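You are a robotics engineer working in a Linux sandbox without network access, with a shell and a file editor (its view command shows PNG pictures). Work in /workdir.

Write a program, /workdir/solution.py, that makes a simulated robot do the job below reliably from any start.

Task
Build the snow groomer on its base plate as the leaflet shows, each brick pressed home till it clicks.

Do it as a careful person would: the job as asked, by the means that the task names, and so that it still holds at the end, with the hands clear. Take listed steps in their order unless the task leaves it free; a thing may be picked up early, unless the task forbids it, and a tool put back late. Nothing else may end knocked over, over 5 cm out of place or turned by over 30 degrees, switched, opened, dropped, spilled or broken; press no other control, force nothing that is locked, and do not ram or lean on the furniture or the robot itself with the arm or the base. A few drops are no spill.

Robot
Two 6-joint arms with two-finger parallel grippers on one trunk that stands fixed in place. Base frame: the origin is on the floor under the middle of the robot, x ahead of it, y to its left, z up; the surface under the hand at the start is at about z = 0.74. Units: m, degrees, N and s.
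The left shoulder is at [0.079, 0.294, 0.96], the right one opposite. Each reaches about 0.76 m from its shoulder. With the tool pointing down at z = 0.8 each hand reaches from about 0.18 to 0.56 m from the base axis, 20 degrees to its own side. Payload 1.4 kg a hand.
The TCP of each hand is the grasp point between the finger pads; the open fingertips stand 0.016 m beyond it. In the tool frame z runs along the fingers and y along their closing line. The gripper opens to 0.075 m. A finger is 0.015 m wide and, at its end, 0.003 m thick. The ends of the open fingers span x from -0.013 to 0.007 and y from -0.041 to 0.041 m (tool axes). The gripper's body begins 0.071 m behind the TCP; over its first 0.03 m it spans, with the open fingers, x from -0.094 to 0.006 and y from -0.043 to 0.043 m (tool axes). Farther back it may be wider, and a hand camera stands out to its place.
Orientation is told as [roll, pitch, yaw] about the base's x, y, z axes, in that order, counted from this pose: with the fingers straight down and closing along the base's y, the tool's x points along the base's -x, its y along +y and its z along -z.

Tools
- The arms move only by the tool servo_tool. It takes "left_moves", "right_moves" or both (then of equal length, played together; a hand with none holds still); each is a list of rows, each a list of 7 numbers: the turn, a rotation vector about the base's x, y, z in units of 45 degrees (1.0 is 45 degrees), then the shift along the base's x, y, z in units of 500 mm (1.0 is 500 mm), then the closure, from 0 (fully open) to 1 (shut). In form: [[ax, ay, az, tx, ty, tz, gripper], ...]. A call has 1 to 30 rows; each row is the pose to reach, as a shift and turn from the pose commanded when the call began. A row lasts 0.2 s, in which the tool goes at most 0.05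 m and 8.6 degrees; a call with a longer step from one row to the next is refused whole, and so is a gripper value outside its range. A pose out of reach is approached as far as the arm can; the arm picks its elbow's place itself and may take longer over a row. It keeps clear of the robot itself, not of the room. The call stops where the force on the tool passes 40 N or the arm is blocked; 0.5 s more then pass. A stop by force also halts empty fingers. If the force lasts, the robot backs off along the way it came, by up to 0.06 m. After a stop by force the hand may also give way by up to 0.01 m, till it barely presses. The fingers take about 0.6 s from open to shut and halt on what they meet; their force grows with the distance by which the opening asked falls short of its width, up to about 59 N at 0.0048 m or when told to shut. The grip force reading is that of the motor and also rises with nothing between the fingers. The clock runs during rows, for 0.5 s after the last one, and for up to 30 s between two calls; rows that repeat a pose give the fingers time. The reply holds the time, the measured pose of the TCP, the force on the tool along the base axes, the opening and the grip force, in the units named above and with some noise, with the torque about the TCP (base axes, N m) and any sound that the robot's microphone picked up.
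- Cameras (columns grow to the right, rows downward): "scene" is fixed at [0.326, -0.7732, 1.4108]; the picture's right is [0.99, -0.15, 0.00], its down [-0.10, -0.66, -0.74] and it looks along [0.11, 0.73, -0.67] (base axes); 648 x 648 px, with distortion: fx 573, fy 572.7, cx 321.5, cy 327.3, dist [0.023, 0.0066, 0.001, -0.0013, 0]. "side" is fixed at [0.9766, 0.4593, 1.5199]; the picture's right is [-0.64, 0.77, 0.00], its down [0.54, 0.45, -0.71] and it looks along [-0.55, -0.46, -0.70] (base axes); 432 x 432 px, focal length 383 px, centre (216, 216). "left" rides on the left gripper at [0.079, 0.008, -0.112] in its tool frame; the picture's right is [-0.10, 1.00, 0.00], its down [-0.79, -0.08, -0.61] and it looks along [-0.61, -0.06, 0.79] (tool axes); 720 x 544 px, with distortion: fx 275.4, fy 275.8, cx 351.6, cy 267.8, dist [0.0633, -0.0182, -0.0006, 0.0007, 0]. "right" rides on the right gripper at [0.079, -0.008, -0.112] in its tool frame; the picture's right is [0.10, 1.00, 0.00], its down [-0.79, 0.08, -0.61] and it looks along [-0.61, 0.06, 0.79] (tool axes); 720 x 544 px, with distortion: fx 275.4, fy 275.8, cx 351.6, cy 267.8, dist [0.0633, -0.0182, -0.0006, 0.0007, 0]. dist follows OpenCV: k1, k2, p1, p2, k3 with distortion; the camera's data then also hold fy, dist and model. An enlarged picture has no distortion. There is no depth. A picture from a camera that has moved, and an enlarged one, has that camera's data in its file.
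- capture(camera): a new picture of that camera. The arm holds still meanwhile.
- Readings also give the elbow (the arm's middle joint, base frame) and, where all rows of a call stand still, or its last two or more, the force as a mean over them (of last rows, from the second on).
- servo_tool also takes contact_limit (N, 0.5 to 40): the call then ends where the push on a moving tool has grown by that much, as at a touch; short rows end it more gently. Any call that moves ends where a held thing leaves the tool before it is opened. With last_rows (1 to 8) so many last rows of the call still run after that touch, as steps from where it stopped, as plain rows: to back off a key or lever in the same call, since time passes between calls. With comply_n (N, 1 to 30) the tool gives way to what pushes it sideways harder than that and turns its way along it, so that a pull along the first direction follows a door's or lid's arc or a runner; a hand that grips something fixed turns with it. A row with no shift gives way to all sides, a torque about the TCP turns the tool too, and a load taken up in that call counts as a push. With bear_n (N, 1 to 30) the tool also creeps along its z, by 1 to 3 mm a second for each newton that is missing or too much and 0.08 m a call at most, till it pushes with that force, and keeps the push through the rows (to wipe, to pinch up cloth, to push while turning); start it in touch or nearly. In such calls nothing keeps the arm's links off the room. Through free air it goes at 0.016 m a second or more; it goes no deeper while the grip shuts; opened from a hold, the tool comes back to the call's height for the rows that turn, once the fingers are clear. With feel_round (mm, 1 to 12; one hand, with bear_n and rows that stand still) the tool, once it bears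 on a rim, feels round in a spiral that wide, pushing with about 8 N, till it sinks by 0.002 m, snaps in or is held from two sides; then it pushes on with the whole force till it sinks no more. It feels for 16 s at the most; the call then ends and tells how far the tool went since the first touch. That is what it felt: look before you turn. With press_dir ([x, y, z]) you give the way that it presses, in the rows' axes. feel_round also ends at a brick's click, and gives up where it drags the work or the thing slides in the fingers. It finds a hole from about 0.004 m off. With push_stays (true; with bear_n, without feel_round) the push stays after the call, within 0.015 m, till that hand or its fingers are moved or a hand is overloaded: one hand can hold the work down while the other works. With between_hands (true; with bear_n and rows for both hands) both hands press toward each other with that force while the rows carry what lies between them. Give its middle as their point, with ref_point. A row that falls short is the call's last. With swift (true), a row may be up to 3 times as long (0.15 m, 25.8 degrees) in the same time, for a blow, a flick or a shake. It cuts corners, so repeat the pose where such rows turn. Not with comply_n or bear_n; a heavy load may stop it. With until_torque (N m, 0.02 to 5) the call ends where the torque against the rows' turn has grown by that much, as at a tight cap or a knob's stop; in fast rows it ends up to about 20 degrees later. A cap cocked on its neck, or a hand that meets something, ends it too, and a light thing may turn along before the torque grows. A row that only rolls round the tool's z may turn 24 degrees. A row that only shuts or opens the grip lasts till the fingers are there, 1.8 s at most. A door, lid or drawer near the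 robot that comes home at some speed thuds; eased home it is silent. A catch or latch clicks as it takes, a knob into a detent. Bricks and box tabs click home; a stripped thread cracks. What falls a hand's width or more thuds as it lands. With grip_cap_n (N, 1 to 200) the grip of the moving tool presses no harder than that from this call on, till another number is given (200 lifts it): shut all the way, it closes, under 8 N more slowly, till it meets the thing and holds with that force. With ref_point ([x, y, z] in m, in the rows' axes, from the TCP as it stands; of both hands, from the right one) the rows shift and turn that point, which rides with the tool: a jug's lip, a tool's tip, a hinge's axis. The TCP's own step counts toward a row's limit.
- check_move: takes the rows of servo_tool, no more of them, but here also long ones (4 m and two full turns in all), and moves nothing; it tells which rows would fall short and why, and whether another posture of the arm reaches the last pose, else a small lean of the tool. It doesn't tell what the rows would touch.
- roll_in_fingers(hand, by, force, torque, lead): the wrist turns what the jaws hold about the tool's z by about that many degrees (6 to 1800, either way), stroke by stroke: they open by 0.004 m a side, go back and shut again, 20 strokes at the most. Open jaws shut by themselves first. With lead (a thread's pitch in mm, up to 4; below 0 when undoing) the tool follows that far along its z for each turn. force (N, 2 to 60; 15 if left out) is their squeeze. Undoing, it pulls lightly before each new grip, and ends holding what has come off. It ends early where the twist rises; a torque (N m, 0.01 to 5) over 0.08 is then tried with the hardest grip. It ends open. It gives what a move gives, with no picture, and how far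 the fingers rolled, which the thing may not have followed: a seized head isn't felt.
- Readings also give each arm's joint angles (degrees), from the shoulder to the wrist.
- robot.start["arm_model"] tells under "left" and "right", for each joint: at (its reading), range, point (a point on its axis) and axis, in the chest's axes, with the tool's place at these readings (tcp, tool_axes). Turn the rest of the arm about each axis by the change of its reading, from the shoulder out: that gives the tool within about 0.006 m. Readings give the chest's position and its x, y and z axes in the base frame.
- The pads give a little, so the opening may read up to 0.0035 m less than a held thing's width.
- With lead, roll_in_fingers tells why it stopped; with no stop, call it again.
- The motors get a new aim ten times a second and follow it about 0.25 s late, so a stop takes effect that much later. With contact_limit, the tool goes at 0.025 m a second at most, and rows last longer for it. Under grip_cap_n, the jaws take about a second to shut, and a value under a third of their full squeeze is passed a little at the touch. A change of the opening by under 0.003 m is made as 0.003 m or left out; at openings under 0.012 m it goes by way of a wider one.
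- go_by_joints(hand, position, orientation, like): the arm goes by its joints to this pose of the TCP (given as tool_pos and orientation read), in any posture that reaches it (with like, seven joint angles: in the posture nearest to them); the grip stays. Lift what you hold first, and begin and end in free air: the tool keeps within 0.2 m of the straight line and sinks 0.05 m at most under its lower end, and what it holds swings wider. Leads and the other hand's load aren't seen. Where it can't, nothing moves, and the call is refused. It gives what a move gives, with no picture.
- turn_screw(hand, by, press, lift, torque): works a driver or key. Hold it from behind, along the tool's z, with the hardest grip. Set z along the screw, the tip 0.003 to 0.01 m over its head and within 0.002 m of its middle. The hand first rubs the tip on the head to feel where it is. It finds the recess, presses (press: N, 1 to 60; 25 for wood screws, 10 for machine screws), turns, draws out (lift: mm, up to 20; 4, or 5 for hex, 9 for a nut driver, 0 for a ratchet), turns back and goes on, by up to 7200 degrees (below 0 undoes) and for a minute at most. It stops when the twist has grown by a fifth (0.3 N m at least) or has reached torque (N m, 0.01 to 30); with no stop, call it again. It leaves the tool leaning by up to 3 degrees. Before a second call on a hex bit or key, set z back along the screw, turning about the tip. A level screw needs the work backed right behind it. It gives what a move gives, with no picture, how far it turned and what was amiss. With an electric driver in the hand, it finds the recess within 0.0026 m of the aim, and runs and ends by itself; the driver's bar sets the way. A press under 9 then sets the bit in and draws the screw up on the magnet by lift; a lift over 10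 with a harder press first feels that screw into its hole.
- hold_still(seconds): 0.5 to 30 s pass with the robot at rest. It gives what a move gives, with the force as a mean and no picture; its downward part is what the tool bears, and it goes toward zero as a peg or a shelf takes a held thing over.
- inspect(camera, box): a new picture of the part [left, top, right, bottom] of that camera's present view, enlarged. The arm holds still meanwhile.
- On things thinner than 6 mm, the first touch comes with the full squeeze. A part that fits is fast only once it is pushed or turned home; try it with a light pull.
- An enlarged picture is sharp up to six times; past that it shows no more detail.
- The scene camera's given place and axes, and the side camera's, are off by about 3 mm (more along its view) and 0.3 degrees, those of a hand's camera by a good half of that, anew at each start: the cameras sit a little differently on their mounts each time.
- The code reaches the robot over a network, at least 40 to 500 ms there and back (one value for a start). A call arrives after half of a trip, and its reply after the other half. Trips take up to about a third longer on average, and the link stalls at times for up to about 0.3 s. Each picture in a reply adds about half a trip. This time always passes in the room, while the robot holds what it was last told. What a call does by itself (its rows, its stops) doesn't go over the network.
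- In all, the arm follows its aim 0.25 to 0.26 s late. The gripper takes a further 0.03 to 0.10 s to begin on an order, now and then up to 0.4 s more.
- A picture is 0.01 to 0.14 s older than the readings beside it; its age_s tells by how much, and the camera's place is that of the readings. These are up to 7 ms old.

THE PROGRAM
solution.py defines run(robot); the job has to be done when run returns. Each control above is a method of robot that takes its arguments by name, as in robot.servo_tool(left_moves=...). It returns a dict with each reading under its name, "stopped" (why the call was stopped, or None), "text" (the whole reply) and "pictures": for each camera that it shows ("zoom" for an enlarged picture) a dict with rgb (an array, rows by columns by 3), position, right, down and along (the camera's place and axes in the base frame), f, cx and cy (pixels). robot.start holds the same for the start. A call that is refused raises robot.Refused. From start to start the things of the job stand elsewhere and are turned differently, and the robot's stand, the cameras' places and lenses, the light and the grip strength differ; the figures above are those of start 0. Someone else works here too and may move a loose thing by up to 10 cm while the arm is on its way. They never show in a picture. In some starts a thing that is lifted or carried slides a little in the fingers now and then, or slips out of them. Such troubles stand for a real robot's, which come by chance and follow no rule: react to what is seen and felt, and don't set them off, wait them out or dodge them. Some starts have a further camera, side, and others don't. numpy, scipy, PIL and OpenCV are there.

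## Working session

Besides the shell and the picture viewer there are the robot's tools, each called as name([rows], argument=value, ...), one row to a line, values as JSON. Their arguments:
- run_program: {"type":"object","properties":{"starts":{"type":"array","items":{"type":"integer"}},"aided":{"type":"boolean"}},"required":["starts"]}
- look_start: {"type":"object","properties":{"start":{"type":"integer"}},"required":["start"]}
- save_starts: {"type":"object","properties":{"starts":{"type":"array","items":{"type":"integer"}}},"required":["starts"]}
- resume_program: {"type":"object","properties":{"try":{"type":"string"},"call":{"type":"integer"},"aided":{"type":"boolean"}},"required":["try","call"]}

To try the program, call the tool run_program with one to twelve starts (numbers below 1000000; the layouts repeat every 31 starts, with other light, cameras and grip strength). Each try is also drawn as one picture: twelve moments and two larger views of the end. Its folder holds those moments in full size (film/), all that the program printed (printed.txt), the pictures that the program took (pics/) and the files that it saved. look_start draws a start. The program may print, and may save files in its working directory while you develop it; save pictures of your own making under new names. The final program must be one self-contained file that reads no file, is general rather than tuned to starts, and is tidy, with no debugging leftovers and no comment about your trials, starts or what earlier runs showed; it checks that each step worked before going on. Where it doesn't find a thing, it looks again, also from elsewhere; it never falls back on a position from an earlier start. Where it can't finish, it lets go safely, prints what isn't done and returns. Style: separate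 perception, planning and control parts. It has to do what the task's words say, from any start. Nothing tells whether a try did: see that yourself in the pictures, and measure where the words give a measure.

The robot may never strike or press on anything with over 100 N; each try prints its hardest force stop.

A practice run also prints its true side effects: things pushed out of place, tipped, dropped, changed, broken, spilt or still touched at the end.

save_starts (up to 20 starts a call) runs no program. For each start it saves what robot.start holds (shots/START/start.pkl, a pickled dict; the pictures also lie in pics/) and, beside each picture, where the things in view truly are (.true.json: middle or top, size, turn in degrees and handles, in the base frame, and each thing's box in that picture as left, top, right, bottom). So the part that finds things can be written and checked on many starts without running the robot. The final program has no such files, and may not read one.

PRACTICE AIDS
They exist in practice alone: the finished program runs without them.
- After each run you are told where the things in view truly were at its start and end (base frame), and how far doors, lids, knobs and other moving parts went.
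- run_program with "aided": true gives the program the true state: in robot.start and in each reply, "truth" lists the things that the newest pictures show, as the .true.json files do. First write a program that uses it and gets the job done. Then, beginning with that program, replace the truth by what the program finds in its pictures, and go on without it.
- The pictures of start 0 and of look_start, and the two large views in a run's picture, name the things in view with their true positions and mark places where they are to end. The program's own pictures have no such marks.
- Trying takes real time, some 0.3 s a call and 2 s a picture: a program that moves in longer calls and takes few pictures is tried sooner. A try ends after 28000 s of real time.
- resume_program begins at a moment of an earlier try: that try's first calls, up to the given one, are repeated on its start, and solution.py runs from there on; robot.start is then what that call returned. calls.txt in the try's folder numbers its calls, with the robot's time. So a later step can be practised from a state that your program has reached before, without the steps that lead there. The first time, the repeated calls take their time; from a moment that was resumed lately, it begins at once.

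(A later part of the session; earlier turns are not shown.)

```bash
cd /workdir; ls; wc -l src/*.py; ls runs | tail -20
```

```text
__pycache__
bak
data
dev
exp
pics
runs
shots
solution.py
src
start0
view
# Notes
## Leaflet (same 15 bricks in all 31 layouts). Plate 12 (u) x 8 (v), pitch 16 mm, brick 19.2 high, plates 6.4, studs ~4.2
step2: grey 2x4 u0-1 v2-5 L0; yellow slope 2x4 u10-11 v2-5 L0 (studs u=10, slopes to +u)
step3: black slope 2x2 u7-8 v1-2 and v5-6 L0 (studs u=7)
step4: black 2x4 u3-6 v1-2 and v5-6 L0
step5: yellow 1x2 u7 v1-2, v5-6 L1; red 2x6 u5-6 v1-6 L1
step6: red 2x6 u3-4 v1-6 L1
step7: white 2x4 u5-6 v2-5 L2
step8: red plate 2x4 u5-6 v2-5 L3; red slope 2x4 u3-4 v2-5 L2 (studs u=4, slopes to -u)
step9: grey round 1x1 u4 v2 L3; orange round 2x2 u5-6 v3-4 L3+1/3
shots/N/ hold start.pkl + truth for layouts 0..30
   166 src/a_geometry.py
   146 src/b_bricks.py
   256 src/c_vision.py
   275 src/d_survey.py
   116 src/e_calib.py
   193 src/f_plan.py
   444 src/g_grasps.py
   173 src/h_arm.py
   400 src/i_work.py
   239 src/j_job.py
  2408 total
018_start36
018_start37
018_start40
018_start53
019_start62
019_start63
019_start64
019_start65
019_start66
019_start67
019_start68
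019_start69
020_start26
020_start3
021_start70
021_start71
021_start81
021_start85
021_start86
021_start91
```

```bash
cd /workdir; cat src/a_geometry.py src/b_bricks.py
```

```text
"""Builds the snow groomer of the leaflet on its base plate."""
import functools
import itertools
from dataclasses import dataclass, field, replace

import cv2
import numpy as np
from scipy.optimize import least_squares, linear_sum_assignment
from scipy.spatial import ConvexHull
from scipy.spatial.transform import Rotation

# ======================================================================================
# Geometry
# ======================================================================================

UP = np.array([0.0, 0.0, 1.0])
NO_POINTS = np.zeros((0, 3))
TOOL_DOWN = np.diag([-1.0, 1.0, -1.0])


def unit(v):
    return v / np.maximum(np.linalg.norm(v, axis=-1, keepdims=True), 1e-12)


def wrap(angle, period=2 * np.pi):
    return (angle + period / 2) % period - period / 2


def frame(position=(0, 0, 0), rotation=None):
    pose = np.eye(4)
    pose[:3, 3] = position
    if rotation is not None:
        pose[:3, :3] = rotation
    return pose


def turn(vector):
    return cv2.Rodrigues(np.asarray(vector, float))[0]


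def rotvec(rotation):
    return Rotation.from_matrix(rotation[:3, :3]).as_rotvec()


def twist(v):
    """The pose with shift v[:3] and rotation vector v[3:6]."""
    return frame(v[:3], turn(v[3:6]))


def twists(rows):
    poses = np.tile(np.eye(4), (len(rows), 1, 1))
    poses[:, :3, :3], poses[:, :3, 3] = Rotation.from_rotvec(rows[:, 3:]).as_matrix(), rows[:, :3]
    return poses


def untwist(pose):
    return np.r_[pose[:3, 3], rotvec(pose)]


def upright(x, y, z, yaw):
    return frame((x, y, z), turn(UP * yaw))


def yaw_of(pose):
    return np.arctan2(pose[1, 0] - pose[0, 1], pose[0, 0] + pose[1, 1])


def tilt_of(pose):
    return np.arccos(np.clip(pose[2, 2], -1, 1))


def inv(pose):
    return frame(-pose[:3, :3].T @ pose[:3, 3], pose[:3, :3].T)


def apply(pose, points):
    return np.asarray(points) @ pose[:3, :3].T + pose[:3, 3]


def shifted(pose, shift):
    """One pose or a stack of them, moved along the base's axes."""
    return pose + frame(shift) - np.eye(4)


def raised(pose, height):
    return shifted(pose, UP * height)


def displacement(a, b):
    """The shift and the turn, in the base's axes, that take the first pose to the second."""
    return np.r_[(b - a)[:3, 3], rotvec(b[:3, :3] @ a[:3, :3].T)]


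def displaced(pose, by):
    return frame(pose[:3, 3] + by[:3], turn(by[3:]) @ pose[:3, :3])


def between(a, b, share):
    return displaced(a, share * displacement(a, b))


def tool_rotation(heading, tilt):
    """The fingers close across the heading and point along it by the tilt; the camera is behind them."""
    return turn(UP * heading) @ turn([0, -tilt, 0]) @ TOOL_DOWN


def gap(a, b):
    """Distance and angle between two poses."""
    return np.linalg.norm(displacement(a, b).reshape(2, 3), axis=1)


class Kinematics:
    """One arm's joints, from the arm model in the start readings. Angles are in radians."""

    def __init__(self, model, chest):
        used = [i for i, axis in enumerate(model["axis"]) if np.any(axis)]
        self.used = used
        self.at = np.radians(model["at"])[used]
        self.low, self.high = np.radians(model["range"])[used].T
        self.points = np.array(model["point"])[used] + chest
        self.axes = unit(np.array(model["axis"], float)[used])
        left, _, right = np.linalg.svd(np.array(model["tool_axes"]).T)
        self.tool = frame(np.array(model["tcp"]) + chest, left @ right)
        base, shoulder, elbow, wrist, roll = self.points[:5]
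        self.base = base[:2]
        self.shoulder = np.array([np.linalg.norm(shoulder[:2] - base[:2]), shoulder[2]])
        self.upper, self.fore = np.linalg.norm(elbow - shoulder), np.linalg.norm(wrist - elbow)
        centre = roll + self.axes[4] * ((wrist - roll) @ self.axes[4])
        self.drop = np.linalg.norm(centre - wrist)
        self.centre = apply(inv(self.tool), centre)
        self.signs = np.array([self.axes[0, 2], 1, 1, 1,
                               np.sign(self.axes[4, :2] @ (shoulder - base)[:2]),
                               np.sign(self.axes[5] @ self.tool[:3, 2])])
        self.zero = np.zeros(6)
        self.zero = self.at - self.inverse(self.tool)

    def forward(self, q):
        pose = np.eye(4)
        for point, axis, angle in zip(self.points, self.axes, q - self.at):
            rotation = turn(axis * angle)
            pose = pose @ frame(point - rotation @ point, rotation)
        return pose @ self.tool

    def torques(self, q, wrench):
        """The joint torques with which the tool exerts this force and this torque about the TCP."""
        pose = self.forward(q)
        return np.array([displacement(pose, self.forward(q + step)) for step in 1e-5 * np.eye(6)]) @ wrench / 1e-5

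    def inverse(self, pose):
        """Joint angles (elbow up) for one pose or a stack of them; NaN where out of reach."""
        x, z = pose[..., :3, 0], pose[..., :3, 2]
        centre = pose[..., :3, :3] @ self.centre + pose[..., :3, 3]
        out = centre[..., :2] - self.base
        azimuth = np.arctan2(out[..., 1], out[..., 0])
        radial = np.stack([np.cos(azimuth), np.sin(azimuth), 0 * azimuth], -1)
        normal = np.cross(UP, radial)
        pitch = np.arctan2((z * radial).sum(-1), z[..., 2]) % (2 * np.pi)
        roll = np.arcsin(np.clip((z * normal).sum(-1), -1, 1))
        back = unit(np.cross(normal, z))
        spin = np.arctan2((np.cross(back, x) * z).sum(-1), (back * x).sum(-1))
        r = np.linalg.norm(out, axis=-1) - self.drop * np.sin(pitch) - self.shoulder[0]
        h = centre[..., 2] - self.drop * np.cos(pitch) - self.shoulder[1]
        cosine = (r * r + h * h - self.upper ** 2 - self.fore ** 2) / (2 * self.upper * self.fore)
        bend = np.arccos(np.where(abs(cosine) <= 1, cosine, np.nan))
        lean = np.arctan2(r, h) - np.arctan2(self.fore * np.sin(bend), self.upper + self.fore * np.cos(bend))
        return np.stack([azimuth, lean, bend, pitch - lean - bend, roll, spin], -1) * self.signs + self.zero


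# ======================================================================================
# The bricks, the leaflet and the hand
# ======================================================================================

PITCH, BRICK, THIN = 0.016, 0.0192, 0.0064
STUD_HEIGHT, STUD_RADIUS, STUD_BORE = 0.0042, 0.00463, 0.00292
PLAY = 0.00025      # a side stands this far inside its grid line, and its lower edge as far up
LIP = 0.0069        # height of the low side of a slope


def hull_planes(points):
    return ConvexHull(points).equations


def line_samples(a, b, step):
    count = max(2, int(np.linalg.norm(b - a) / step))
    share = (np.arange(count)[:, None] + 0.5) / count
    return a + share * (b - a), np.tile(unit(b - a), (count, 1))


def ring_samples(centres, radius, count):
    a = 2 * np.pi * (np.arange(count) + 0.5) / count
    ring, along = np.c_[np.cos(a), np.sin(a), 0 * a], np.c_[-np.sin(a), np.cos(a), 0 * a]
    return (np.asarray(centres)[:, None] + radius * ring).reshape(-1, 3), np.tile(along, (len(centres), 1))


class Shape:
    """A kind of brick. Its origin is the middle of its underside; a slope falls toward +x."""

    def __init__(self, name, colour, nx, ny, height=BRICK, form="box"):
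        self.name, self.colour, self.height, self.form = name, colour, height, form
        self.half = np.array([nx, ny]) * PITCH / 2 - PLAY
        self.radius = self.half[0] if form == "round" else np.linalg.norm(self.half)
        self.period = 2 * np.pi if form == "slope" else np.pi / 2 if nx == ny else np.pi
        if form == "round" and nx == 1:
            self.period = np.pi / 6
        self.turns = np.array([upright(0, 0, 0, a) for a in np.arange(0, 2 * np.pi - 0.01, self.period)])
        self.studs = np.array([[(i - (nx - 1) / 2) * PITCH, (j - (ny - 1) / 2) * PITCH, height]
                               for i in range(1 if form == "slope" else nx) for j in range(ny)])
        hx, hy = self.half
        if form == "round":
            self.corners = ring_samples([[0, 0, PLAY], [0, 0, height]], hx, 24)[0]
            body = [ring_samples([[0, 0, z]], hx, 16 * nx + 12) for z in (PLAY, height)]
        else:
            section = [(-hx, PLAY), (hx, PLAY), (hx, height), (-hx, height)]
            if form == "slope":
                section[2:3] = [(hx, LIP), (0, height)]
            ends = np.array([[[x, y, z] for x, z in section] for y in (-hy, hy)])
            self.corners = ends.reshape(-1, 3)
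            edges = list(zip(*ends)) + [(end[i - 1], end[i]) for end in ends for i in range(len(end))]
            body = [line_samples(a, b, 0.002) for a, b in edges]
        self.planes = hull_planes(self.corners)
        tops = self.studs + UP * STUD_HEIGHT
        rings = [ring_samples(tops, STUD_RADIUS, 12), ring_samples(tops, STUD_BORE, 12),
                 ring_samples(self.studs, STUD_RADIUS, 12)]
        self.points = np.vstack([p for p, _ in body + rings])
        self.tangents = np.vstack([t for _, t in body + rings])
        self.on_body = np.arange(len(self.points)) < sum(len(p) for p, _ in body)
        self.outline = np.vstack([self.corners, ring_samples(tops, STUD_RADIUS, 8)[0]])

    def __repr__(self):
        return self.name


BASE_PLATE = Shape("base plate", "blue", 12, 8, THIN)
GREY_2X4 = Shape("grey 2x4 brick", "grey", 2, 4)
BLACK_2X4 = Shape("black 2x4 brick", "black", 2, 4)
WHITE_2X4 = Shape("white 2x4 brick", "white", 2, 4)
RED_2X6 = Shape("red 2x6 brick", "red", 2, 6)
RED_PLATE = Shape("red 2x4 plate", "red", 2, 4, THIN)
YELLOW_1X2 = Shape("yellow 1x2 brick", "yellow", 1, 2)
YELLOW_SLOPE = Shape("yellow 2x4 slope", "yellow", 2, 4, form="slope")
RED_SLOPE = Shape("red 2x4 slope", "red", 2, 4, form="slope")
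BLACK_SLOPE = Shape("black 2x2 slope", "black", 2, 2, form="slope")
GREY_ROUND = Shape("grey round brick", "grey", 1, 1, form="round")
ORANGE_ROUND = Shape("orange round brick", "orange", 2, 2, form="round")


@dataclass(eq=False)
class Seat:
    """Where the leaflet puts a brick: its middle in studs from the plate's corner stud."""
    step: int
    shape: Shape
    u: float
    v: float
    level: float
    turned: float = 0

    @property
    def pose(self):
        return upright((self.u - 5.5) * PITCH, (self.v - 3.5) * PITCH, THIN + self.level * BRICK,
                       np.radians(self.turned))


LEAFLET = [
    Seat(2, GREY_2X4, 0.5, 3.5, 0), Seat(2, YELLOW_SLOPE, 10.5, 3.5, 0),
    Seat(3, BLACK_SLOPE, 7.5, 1.5, 0), Seat(3, BLACK_SLOPE, 7.5, 5.5, 0),
    Seat(4, BLACK_2X4, 4.5, 1.5, 0, 90), Seat(4, BLACK_2X4, 4.5, 5.5, 0, 90),
    Seat(5, YELLOW_1X2, 7, 1.5, 1), Seat(5, YELLOW_1X2, 7, 5.5, 1), Seat(5, RED_2X6, 5.5, 3.5, 1),
    Seat(6, RED_2X6, 3.5, 3.5, 1),
    Seat(7, WHITE_2X4, 5.5, 3.5, 2),
    Seat(8, RED_PLATE, 5.5, 3.5, 3), Seat(8, RED_SLOPE, 3.5, 3.5, 2, 180),
    Seat(9, GREY_ROUND, 4, 2, 3), Seat(9, ORANGE_ROUND, 5.5, 3.5, 3 + THIN / BRICK),
]

TABLE = 0.74        # about; the true height is measured
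OPEN = 0.075
TIP = 0.016         # the fingertips' place along the tool's z
FINGER_POINT = np.array([0.0071, 0.0, 0.0138])       # between the fingers' corners that stand out in their camera
# Sections of a finger, from its tip up: z, least x, greatest x, thickness (tool frame).
FINGER = np.array([[TIP, -0.0055, 0.007, 0.0025], [-0.012, -0.030, 0.007, 0.0067],
                   [-0.033, -0.052, 0.008, 0.016], [-0.060, -0.097, 0.009, 0.028]])


def box_points(low, high, step=1.0):
    axes = [np.linspace(a, b, int((b - a) / step) + 2) for a, b in zip(low, high)]
    return np.array(list(itertools.product(*axes)))


# The gripper's body, the wrist motor, the camera's arm and the camera (tool frame).
HAND = np.vstack([box_points((-0.097, -0.055, -0.1), (0.009, 0.055, -0.06), 0.041),
                  box_points((-0.135, -0.03, -0.2), (-0.07, 0.03, -0.14)),
                  box_points((0.0, -0.008, -0.131), (0.075, 0.008, -0.13), 0.02),
                  apply(frame((0.086, 0, -0.122), turn([0, -0.66, 0])),
                        box_points((-0.011, -0.019, -0.011), (0.011, 0.019, 0.011), 0.02))])


def hand_blocks(opening, grown):
    """Corner points of the convex pieces of the hand that its own camera sees."""
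    fingers = [np.array([[x, side * (opening / 2 + y), z + grown] for z, x0, x1, thick in FINGER[i:i + 2]
                         for x in (x0 - grown, x1 + grown) for y in (-grown / 2, thick + grown)])
               for side in (-1, 1) for i in range(len(FINGER) - 1)]
    return fingers + [box_points((-0.097, -0.06, -0.12), (0.009 + grown, 0.06, -0.06 + grown))]


@functools.lru_cache(None)
def hand_points(narrowest, widest):
    """Points on the hand while the fingers move between two openings."""
    points = []
    for z in TIP - np.array([0, 3, 6, 10, 14, 19, 25, 32, 40, 50, 62]) / 1000:
        x0, x1, thick = (np.interp(-z, -FINGER[:, 0], FINGER[:, i]) for i in (1, 2, 3))
        points += [[x, side * y, z] for x in np.linspace(x0, x1, 3 + int((x1 - x0) / 0.02))
                   for y in (narrowest / 2, widest / 2 + thick) for side in (-1, 1)]
    return np.vstack([points, HAND])
```

```bash
cd /workdir; cat src/c_vision.py src/e_calib.py
```

```text
# ======================================================================================
# Perception: fitting known shapes to pictures
# ======================================================================================

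def camera_pose(picture):
    left, _, right = np.linalg.svd(np.c_[picture["right"], picture["down"], picture["along"]])
    return frame(picture["position"], left @ right)


class View:
    """An undistorted picture. `pose` is the camera's place in the frame that things are given in."""

    def __init__(self, picture):
        self.rgb = np.asarray(picture["rgb"], np.uint8)
        self.f = np.array([picture["f"], picture.get("fy", picture["f"])], float)
        self.c = np.array([picture["cx"], picture["cy"]], float)
        self.size = np.array(self.rgb.shape[1::-1])
        self.valid = np.ones(self.rgb.shape[:2], np.uint8)
        if np.any(picture.get("dist", 0)):
            matrix = np.array([[self.f[0], 0, self.c[0]], [0, self.f[1], self.c[1]], [0, 0, 1]])
            maps = cv2.initUndistortRectifyMap(matrix, np.array(picture["dist"], float), None, matrix,
                                               tuple(self.size), cv2.CV_32FC1)
            self.rgb = cv2.remap(self.rgb, *maps, cv2.INTER_CUBIC, borderMode=cv2.BORDER_REPLICATE)
            self.valid = cv2.remap(self.valid, *maps, cv2.INTER_NEAREST)
        self.pose = self.told = camera_pose(picture)
        self.log = cv2.GaussianBlur(np.log(self.rgb.astype(np.float32) + 12), (0, 0), 0.8)
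        self.blockers = []      # convex things that ride with the camera, as planes in its frame
        self.hand_mask = np.zeros(self.valid.shape, bool)
        self.leeway = np.array([0.03, 0.03, 0.01, 0.02, 0.02, 0.2])     # how far off things may seem in it
        self._fields = {}

    @property
    def eye(self):
        return self.pose[:3, 3]

    def pixels(self, local):
        return local[..., :2] / np.maximum(local[..., 2:], 1e-3) * self.f + self.c

    def project(self, points):
        return self.pixels(apply(inv(self.pose), points))

    def onto_level(self, pixels, z):
        rays = np.concatenate([(pixels - self.c) / self.f, np.ones_like(pixels[..., :1])], -1) @ self.pose[:3, :3].T
        return self.eye + rays * (z - self.eye[2]) / np.minimum(rays[..., 2:], -1e-6)

    def inside(self, pixels, border=3):
        return ((pixels >= border) & (pixels < self.size - 1 - border)).all(-1)

    def at(self, image, pixels):
        column, row = np.moveaxis(np.clip(pixels + 0.5, 0, self.size - 1).astype(int), -1, 0)
        return image[row, column]

    def scale(self, point):
        """Pixels to a metre at that point."""
        return self.f[0] / max(apply(inv(self.pose), point)[2], 0.03)

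    def edge_field(self, blur):
        """Edge directions as doubled-angle vectors of length up to 1, whatever the contrast."""
        blur = 2 ** (round(2 * np.log2(max(blur, 0.5))) / 2)
        if not self._fields:
            gx, gy = cv2.Sobel(self.log, -1, 1, 0) / 8, cv2.Sobel(self.log, -1, 0, 1) / 8
            power = (gx * gx + gy * gy).sum(2)
            weight = 1 / (power + 0.015 ** 2 + 3 * np.median(power))
            self._fields[0] = np.dstack([(gx * gx - gy * gy).sum(2) * weight, 2 * (gx * gy).sum(2) * weight])
        if blur not in self._fields:
            doubled = cv2.GaussianBlur(self._fields[0], (0, 0), blur) * max(1, blur / 1.5) ** 0.7
            doubled[[0, -1]] = doubled[:, [0, -1]] = 0
            self._fields[blur] = doubled
        return self._fields[blur]


def behind_planes(planes, points, eye):
    """Which points a convex body hides from the eye."""
    height = points @ planes[:, :3].T + planes[:, 3] + 0.00005
    rate = (eye - points) @ planes[:, :3].T
    rate[abs(rate) < 1e-9] = 1e-9
    reach = -height / rate
    enter = np.where(rate < 0, reach, 0).max(1).clip(0)
    return enter < np.where(rate > 0, reach, 1).min(1).clip(None, 1)


def behind_studs(studs, points, eye):
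    """Which points the studs on one top face hide from the eye."""
    hidden = np.zeros(len(points), bool)
    ray = eye - points
    rise = np.where(abs(ray[:, 2]) < 1e-9, 1e-9, ray[:, 2])
    ends = np.sort((studs[0, 2] + np.array([0, STUD_HEIGHT - 0.0001]) - points[:, 2:]) / rise[:, None]).clip(0, 1)
    low = np.flatnonzero(ends[:, 1] > ends[:, 0])
    flat, offset = ray[low, None, :2], studs[None, :, :2] - points[low, None, :2]
    share = ((offset * flat).sum(2) / ((flat * flat).sum(2) + 1e-12)).clip(ends[low, :1], ends[low, 1:])
    hidden[low] = (((offset - share[..., None] * flat) ** 2).sum(2) < (STUD_RADIUS - 0.0002) ** 2).any(1)
    return hidden


def hidden_by(view, points, others):
    """Which points lie behind the other things, given as (shape, pose), or behind the hand."""
    hidden = np.zeros(len(points), bool)
    for shape, pose in others:
        local, eye = apply(inv(pose), points), apply(inv(pose), view.eye)
        hidden |= behind_planes(shape.planes, local, eye) | behind_studs(shape.studs, local, eye)
    local = apply(inv(view.pose), points)
    for planes in view.blockers:
        hidden |= behind_planes(planes, local, np.zeros(3))
    return hidden


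class Edges:
    """The edge points of a rigid group of shapes that show in a view when it stands near `pose`."""

    def __init__(self, view, parts, pose, others=(), border=3):
        points, tangents, on_body, owner = [], [], [], []
        for index, (shape, place) in enumerate(parts):
            p, t, b = shape.points, shape.tangents, shape.on_body
            if shape.form == "round":
                eye = apply(inv(pose @ place), view.eye)
                side = unit(np.cross(UP, eye)) * shape.radius * 1.01
                for foot in (side, -side):
                    more, along = line_samples(foot, foot + UP * shape.height, 0.0015)
                    p, t, b = np.r_[p, more], np.r_[t, along], np.r_[b, np.ones(len(more), bool)]
            points.append(apply(place, p))
            tangents.append(t @ place[:3, :3].T)
            on_body.append(b)
            owner.append(np.full(len(p), index))
        points, tangents, on_body, owner = map(np.concatenate, (points, tangents, on_body, owner))
        world = apply(pose, points)
        seen = view.inside(view.project(world), border)
        seen[seen] = ~hidden_by(view, world[seen], [(s, pose @ p) for s, p in parts] + list(others))
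        self.view = view
        self.points, self.tangents, self.on_body, self.owner = points[seen], tangents[seen], on_body[seen], owner[seen]

    def __len__(self):
        return len(self.points)

    def _project(self, poses, pick=slice(None)):
        """Pixels and unit normals of the points, and the points in the camera's frame."""
        to_camera = inv(self.view.pose) @ poses
        rotation = np.swapaxes(to_camera[..., :3, :3], -1, -2)
        local = self.points[pick] @ rotation + to_camera[..., None, :3, 3]
        along = self.tangents[pick] @ rotation
        along = unit(along[..., :2] * local[..., 2:] - local[..., :2] * along[..., 2:])
        return self.view.pixels(local), along[..., ::-1] * [-1, 1], local

    def agreement(self, poses, blur=1.0, pick=slice(None)):
        """For each point, how well the picture's edge direction agrees with it (-1 to 1)."""
        pixels, normal, _ = self._project(poses, pick)
        doubled = self.view.at(self.view.edge_field(blur), pixels)
        nx, ny = normal[..., 0], normal[..., 1]
        return doubled[..., 0] * (nx * nx - ny * ny) + doubled[..., 1] * 2 * nx * ny

    def score(self, poses, blur=1.0, most=None):
        """Mean agreement for one pose or a stack; outlines and studs count alike."""
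        poses = np.asarray(poses)
        if poses.ndim == 3 and len(poses) > 1000:
            return np.concatenate([self.score(poses[i:i + 1000], blur, most) for i in range(0, len(poses), 1000)])
        total = np.zeros(poses.shape[:-2])
        for group in (np.flatnonzero(self.on_body), np.flatnonzero(~self.on_body)):
            if most and len(group) > most // 2:
                group = np.random.default_rng(0).choice(group, most // 2, replace=False)
            if len(group):
                total = total + self.agreement(poses, blur, group).sum(-1) / max(len(group), 12) / 2
        return total

    def slopes(self, pose):
        """How far each edge moves across itself in the picture by a twist of the pose."""
        _, normal, local = self._project(pose)
        flat = normal * self.view.f / local[:, 2:]
        by_shift = np.c_[flat, -(flat * local[:, :2]).sum(1) / local[:, 2]] @ (inv(self.view.pose) @ pose)[:3, :3]
        return np.c_[by_shift, np.cross(self.points, by_shift)]

    def equations(self, pose, reach):
        """The slopes, the offsets to the strongest edges within `reach` pixels, and their weights."""
        pixels, normal, _ = self._project(pose)
        steps = np.arange(-reach - 1, reach + 1.01, 0.5)
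        probe = (pixels[:, None] + normal[:, None] * steps[:, None]).astype(np.float32)
        profile = cv2.remap(self.view.log, probe[..., 0], probe[..., 1], cv2.INTER_CUBIC,
                            borderMode=cv2.BORDER_REPLICATE)
        slope = np.linalg.norm(profile[:, 2:] - profile[:, :-2], axis=2)
        middle = slope[:, 1:-1]
        peaks = (middle >= slope[:, :-2]) & (middle > slope[:, 2:])
        merit = peaks * np.sqrt(middle) * np.exp(-0.5 * (steps[2:-2] / reach) ** 2)
        best, rows = merit.argmax(1), np.arange(len(self))
        a, b, c = slope[rows, best], slope[rows, best + 1], slope[rows, best + 2]
        offset = steps[2:-2][best] + (0.25 * (a - c) / np.minimum(a - 2 * b + c, -1e-9)).clip(-0.25, 0.25)
        weight = peaks[rows, best] * b * b / (b * b + 0.04 ** 2)
        return self.slopes(pose), offset, weight

    def climb(self, pose, leeway, size):
        """Moves the pose uphill on the blurred score, which reaches about `size` pixels, past the nearest edges."""
        slopes, random = self.slopes(pose), np.random.default_rng(0)
        spread = np.linalg.cholesky(np.linalg.inv(slopes.T @ slopes / len(self) / size ** 2 + np.diag(1 / np.square(leeway))))
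        moved = np.zeros(6)
        for share in (1, 1, 1, 0.7, 0.7, 0.5, 0.5, 0.35):
            steps = random.normal(size=(50, 6)) @ spread.T * share * 0.45
            tries = moved + np.r_[steps, -steps]
            merit = self.score(pose @ twists(tries), 0.7 * size * share, most=400) - 0.004 * ((tries / leeway) ** 2).sum(1)
            moved = tries[np.argsort(-merit)[:10]].mean(0)
        return pose @ twist(moved)


def refine(views, parts, pose, leeway, others=(), reaches=(4, 3, 2, 1.5, 1.5), prior=None):
    """Moves the pose till the edges fit; `leeway` holds six standard deviations in its own axes."""
    prior, stiffness = pose if prior is None else prior, np.diag(1 / np.square(leeway))
    edges = [e for e in (Edges(view, parts, pose, others) for view in views) if len(e) > 5]
    for reach in reaches if edges else ():
        slopes, offset, weight = map(np.concatenate, zip(*(e.equations(pose, reach) for e in edges)))
        pull, step = stiffness @ untwist(inv(pose) @ prior), np.zeros(6)
        for width in (reach, reach / 2, reach / 3):
            weighted = slopes.T * (weight / (1 + ((offset - slopes @ step) / width) ** 2) ** 2)
            step = np.linalg.solve(weighted @ slopes + stiffness, weighted @ offset + pull)
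        pose = pose @ twist(step)
    return pose


def match(view, parts, pose, others=()):
    edges = Edges(view, parts, pose, others)
    return float(edges.score(pose)) if len(edges) else 0.0


def pose_grid(pose, spans, steps):
    """All poses within the spans (three shifts, three turns, own axes) round a pose."""
    axes = [np.arange(-int(span / step + 0.5), int(span / step + 0.5) + 1) * step if span else [0.0]
            for span, step in zip(spans, steps)]
    return pose @ twists(np.stack(np.meshgrid(*axes, indexing="ij"), -1).reshape(-1, 6))


def search(view, parts, pose, spans, leeway, others=(), step=0.0015, tries=4):
    """The best-fitting pose within the spans round a guess, and its score."""
    edges = Edges(view, parts, pose, others)
    if len(edges) < 10:
        return pose, 0.0
    extent = max(np.sqrt(edges.points.var(0).sum()) * 1.2, 0.008)
    grid = pose_grid(pose, spans, [step] * 3 + [step / extent] * 3)
    blur = 0.55 * step * view.scale(pose[:3, 3])
    scores = edges.score(grid, blur, most=300)
    found = []
    for _ in range(tries):
        best = grid[scores.argmax()]
        start = edges.climb(best, leeway, max(2.0, 2 * blur))
        fitted = refine([view], parts, start, leeway, others, (max(2.5, blur), 2.5, 2, 1.5, 1.5), best)
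        found.append((fitted, match(view, parts, fitted, others)))
        apart = np.linalg.norm(grid[:, :3, 3] - best[:3, 3], axis=1) + extent * np.linalg.norm(
            grid[:, :3, :3] - best[:3, :3], axis=(1, 2)) / np.sqrt(2)
        scores[apart < 2.5 * step] = -np.inf
        if not np.isfinite(scores.max()):
            break
    return max(found, key=lambda f: f[1])


def alone(shape):
    return [(shape, np.eye(4))]


FREE = np.array([0.01, 0.01, 0.01, 0.1, 0.1, 0.1])
ON_TABLE = np.array([0.01, 0.01, 0.002, 0.005, 0.005, 0.2])


# ======================================================================================
# Perception: where the hands truly are
# ======================================================================================

class ArmModel:
    """How a hand and its camera differ from the motor readings: joint offsets, sag and camera mount."""

    SPREAD = np.r_[np.radians([1.5, 2, 2.5, 3.5, 2.5, 2.5]), np.radians([1.5, 1.5, 1.5]), [0.0025] * 3, [0.003] * 3]

    def __init__(self, kinematics, mount):
        self.kinematics, self.mount, self.base = kinematics, mount, kinematics.base
        self.values = np.zeros(len(self.SPREAD))
        self.leeway = np.array([0.05, 0.05, 0.03, 0.1, 0.1, 0.2])
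        self.tips = None        # the middle between the fingertips in the camera's frame

    def offsets(self, q, values=None):
        """True joint angles less read ones."""
        values = self.values if values is None else values
        upper, fore, hand = np.moveaxis(np.sin(np.cumsum((q - self.kinematics.zero)[..., 1:4], -1)), -1, 0)
        sag = np.stack([0 * hand, upper + 0.6 * fore - 1.2, fore - 0.9, hand, 0 * hand, 0 * hand], -1)
        return values[:6] + sag * np.r_[0, values[6:9], 0, 0]

    def correction(self, q, values=None):
        """Takes the read tool pose at these joint angles to the true one."""
        return self.kinematics.forward(q + self.offsets(q, values)) @ inv(self.kinematics.forward(q))

    def true_mount(self, values=None):
        return self.mount @ twist((self.values if values is None else values)[9:])

    def joints(self, pose):
        """The readings that go with a true pose or a stack of them; NaN where out of reach."""
        true = self.kinematics.inverse(pose)
        return true - self.offsets(true - self.offsets(true))

    def margin(self, pose):
        """How far, in degrees, the pose is from a joint's end or a stretched elbow."""
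        q, low = self.joints(pose), self.kinematics.low.copy()
        low[2] = self.kinematics.zero[2] + np.radians(12) + max(0, -self.values[2])
        return np.nan_to_num(np.degrees(np.minimum(q - low, self.kinematics.high - q).min(-1)), nan=-90.0)


def finger_corner(view, guess):
    """The pixel of a finger's corner, or None unless it stands out as a dark wedge against plain ground."""
    grey = cv2.getRectSubPix(view.rgb.mean(2).astype(np.float32), (41, 41), tuple(guess))
    patch = cv2.resize(grey, None, fx=5, fy=5, interpolation=cv2.INTER_CUBIC)
    finger, ground = np.percentile(patch[150:], 10), np.median(patch[:100])
    dark = regions(patch < (finger + ground) / 2)
    if not dark or ground < 1.5 * finger:
        return None
    column, row = pixels_of(dark[0]).T
    corner = np.array([column[row < row.min() + 12].mean(), row.min()])
    distance = np.linalg.norm(np.stack(np.meshgrid(*[np.arange(205)] * 2), -1) - corner, axis=2)
    around = patch[(distance < 35) & ~morph(dark[0], cv2.MORPH_DILATE, 21)]
    if abs(corner - 102).max() > 50 or not 0.24 < dark[0][distance < 35].mean() < 0.36:
        return None
    return guess + (corner - 102) / 5 if np.percentile(around, 97) < 1.35 * np.percentile(around, 3) else None


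def find_fingertips(views, mount, opening):
    """The middle between the open fingers' corners in the camera's frame, or None."""
    lens, across, rays = views[0], np.array([0, (opening + FINGER[0, 3]) / 2, 0]), []
    for side in (-1, 1):
        guess = lens.pixels(apply(inv(mount), FINGER_POINT + side * across))
        corners = [c for c in (finger_corner(view, guess) for view in views) if c is not None]
        if not corners:
            return None
        rays.append(np.r_[(np.median(corners, axis=0) - lens.c) / lens.f, 1])
    depths = np.linalg.lstsq(np.c_[-rays[0], rays[1]], 2 * across @ mount[:3, :3], rcond=None)[0]
    middle = depths @ rays / 2
    return middle if np.linalg.norm(apply(mount, middle) - FINGER_POINT) < 0.012 else None


@dataclass
class Sighting:
    """The base plate's pose in a hand camera's frame, with the arm's readings at that moment."""
    model: ArmModel
    q: np.ndarray
    read: np.ndarray
    plate: np.ndarray

    def seen(self, values=None):
        return self.model.correction(self.q, values) @ self.read @ self.model.true_mount(values) @ self.plate


def scatter(sightings, plate):
    """How far from that pose the worst quarter of the sightings put the plate."""
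    return np.percentile([gap(s.seen(), plate)[0] for s in sightings], 75)


def calibrate(sightings):
    """Fits the arms' errors so that all sightings show one level plate, and returns its pose."""
    arms = list(dict.fromkeys(s.model for s in sightings))

    def unpack(x):
        return upright(*x[:4]), dict(zip(arms, x[4:].reshape(len(arms), -1)))

    def misfit(x):
        plate, values = unpack(x)
        terms = [v / ArmModel.SPREAD for v in values.values()] + [[(plate[2, 3] - TABLE) / 0.01]]
        for s in sightings:
            shift = 0.0007 + 0.002 * np.linalg.norm(s.plate[:3, 3])
            terms.append(untwist(inv(plate) @ s.seen(values[s.model])) / np.r_[[shift] * 3, [0.004] * 3])
            terms.append((s.model.correction(s.q, values[s.model]) @ s.read - s.read)[:3, 3] / 0.02)
        for arm in arms:
            if arm.tips is not None:
                terms.append((apply(arm.true_mount(values[arm]), arm.tips) - FINGER_POINT) / 0.0002)
        return np.concatenate(terms)

    guess = sightings[0].seen()
    start = np.concatenate([[*guess[:2, 3], TABLE, yaw_of(guess)]] + [arm.values for arm in arms])
    plate, values = unpack(least_squares(misfit, start, x_scale=0.003, loss="soft_l1", f_scale=2.0, max_nfev=25).x)
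    for arm in arms:
        arm.values = values[arm]
    return plate
```

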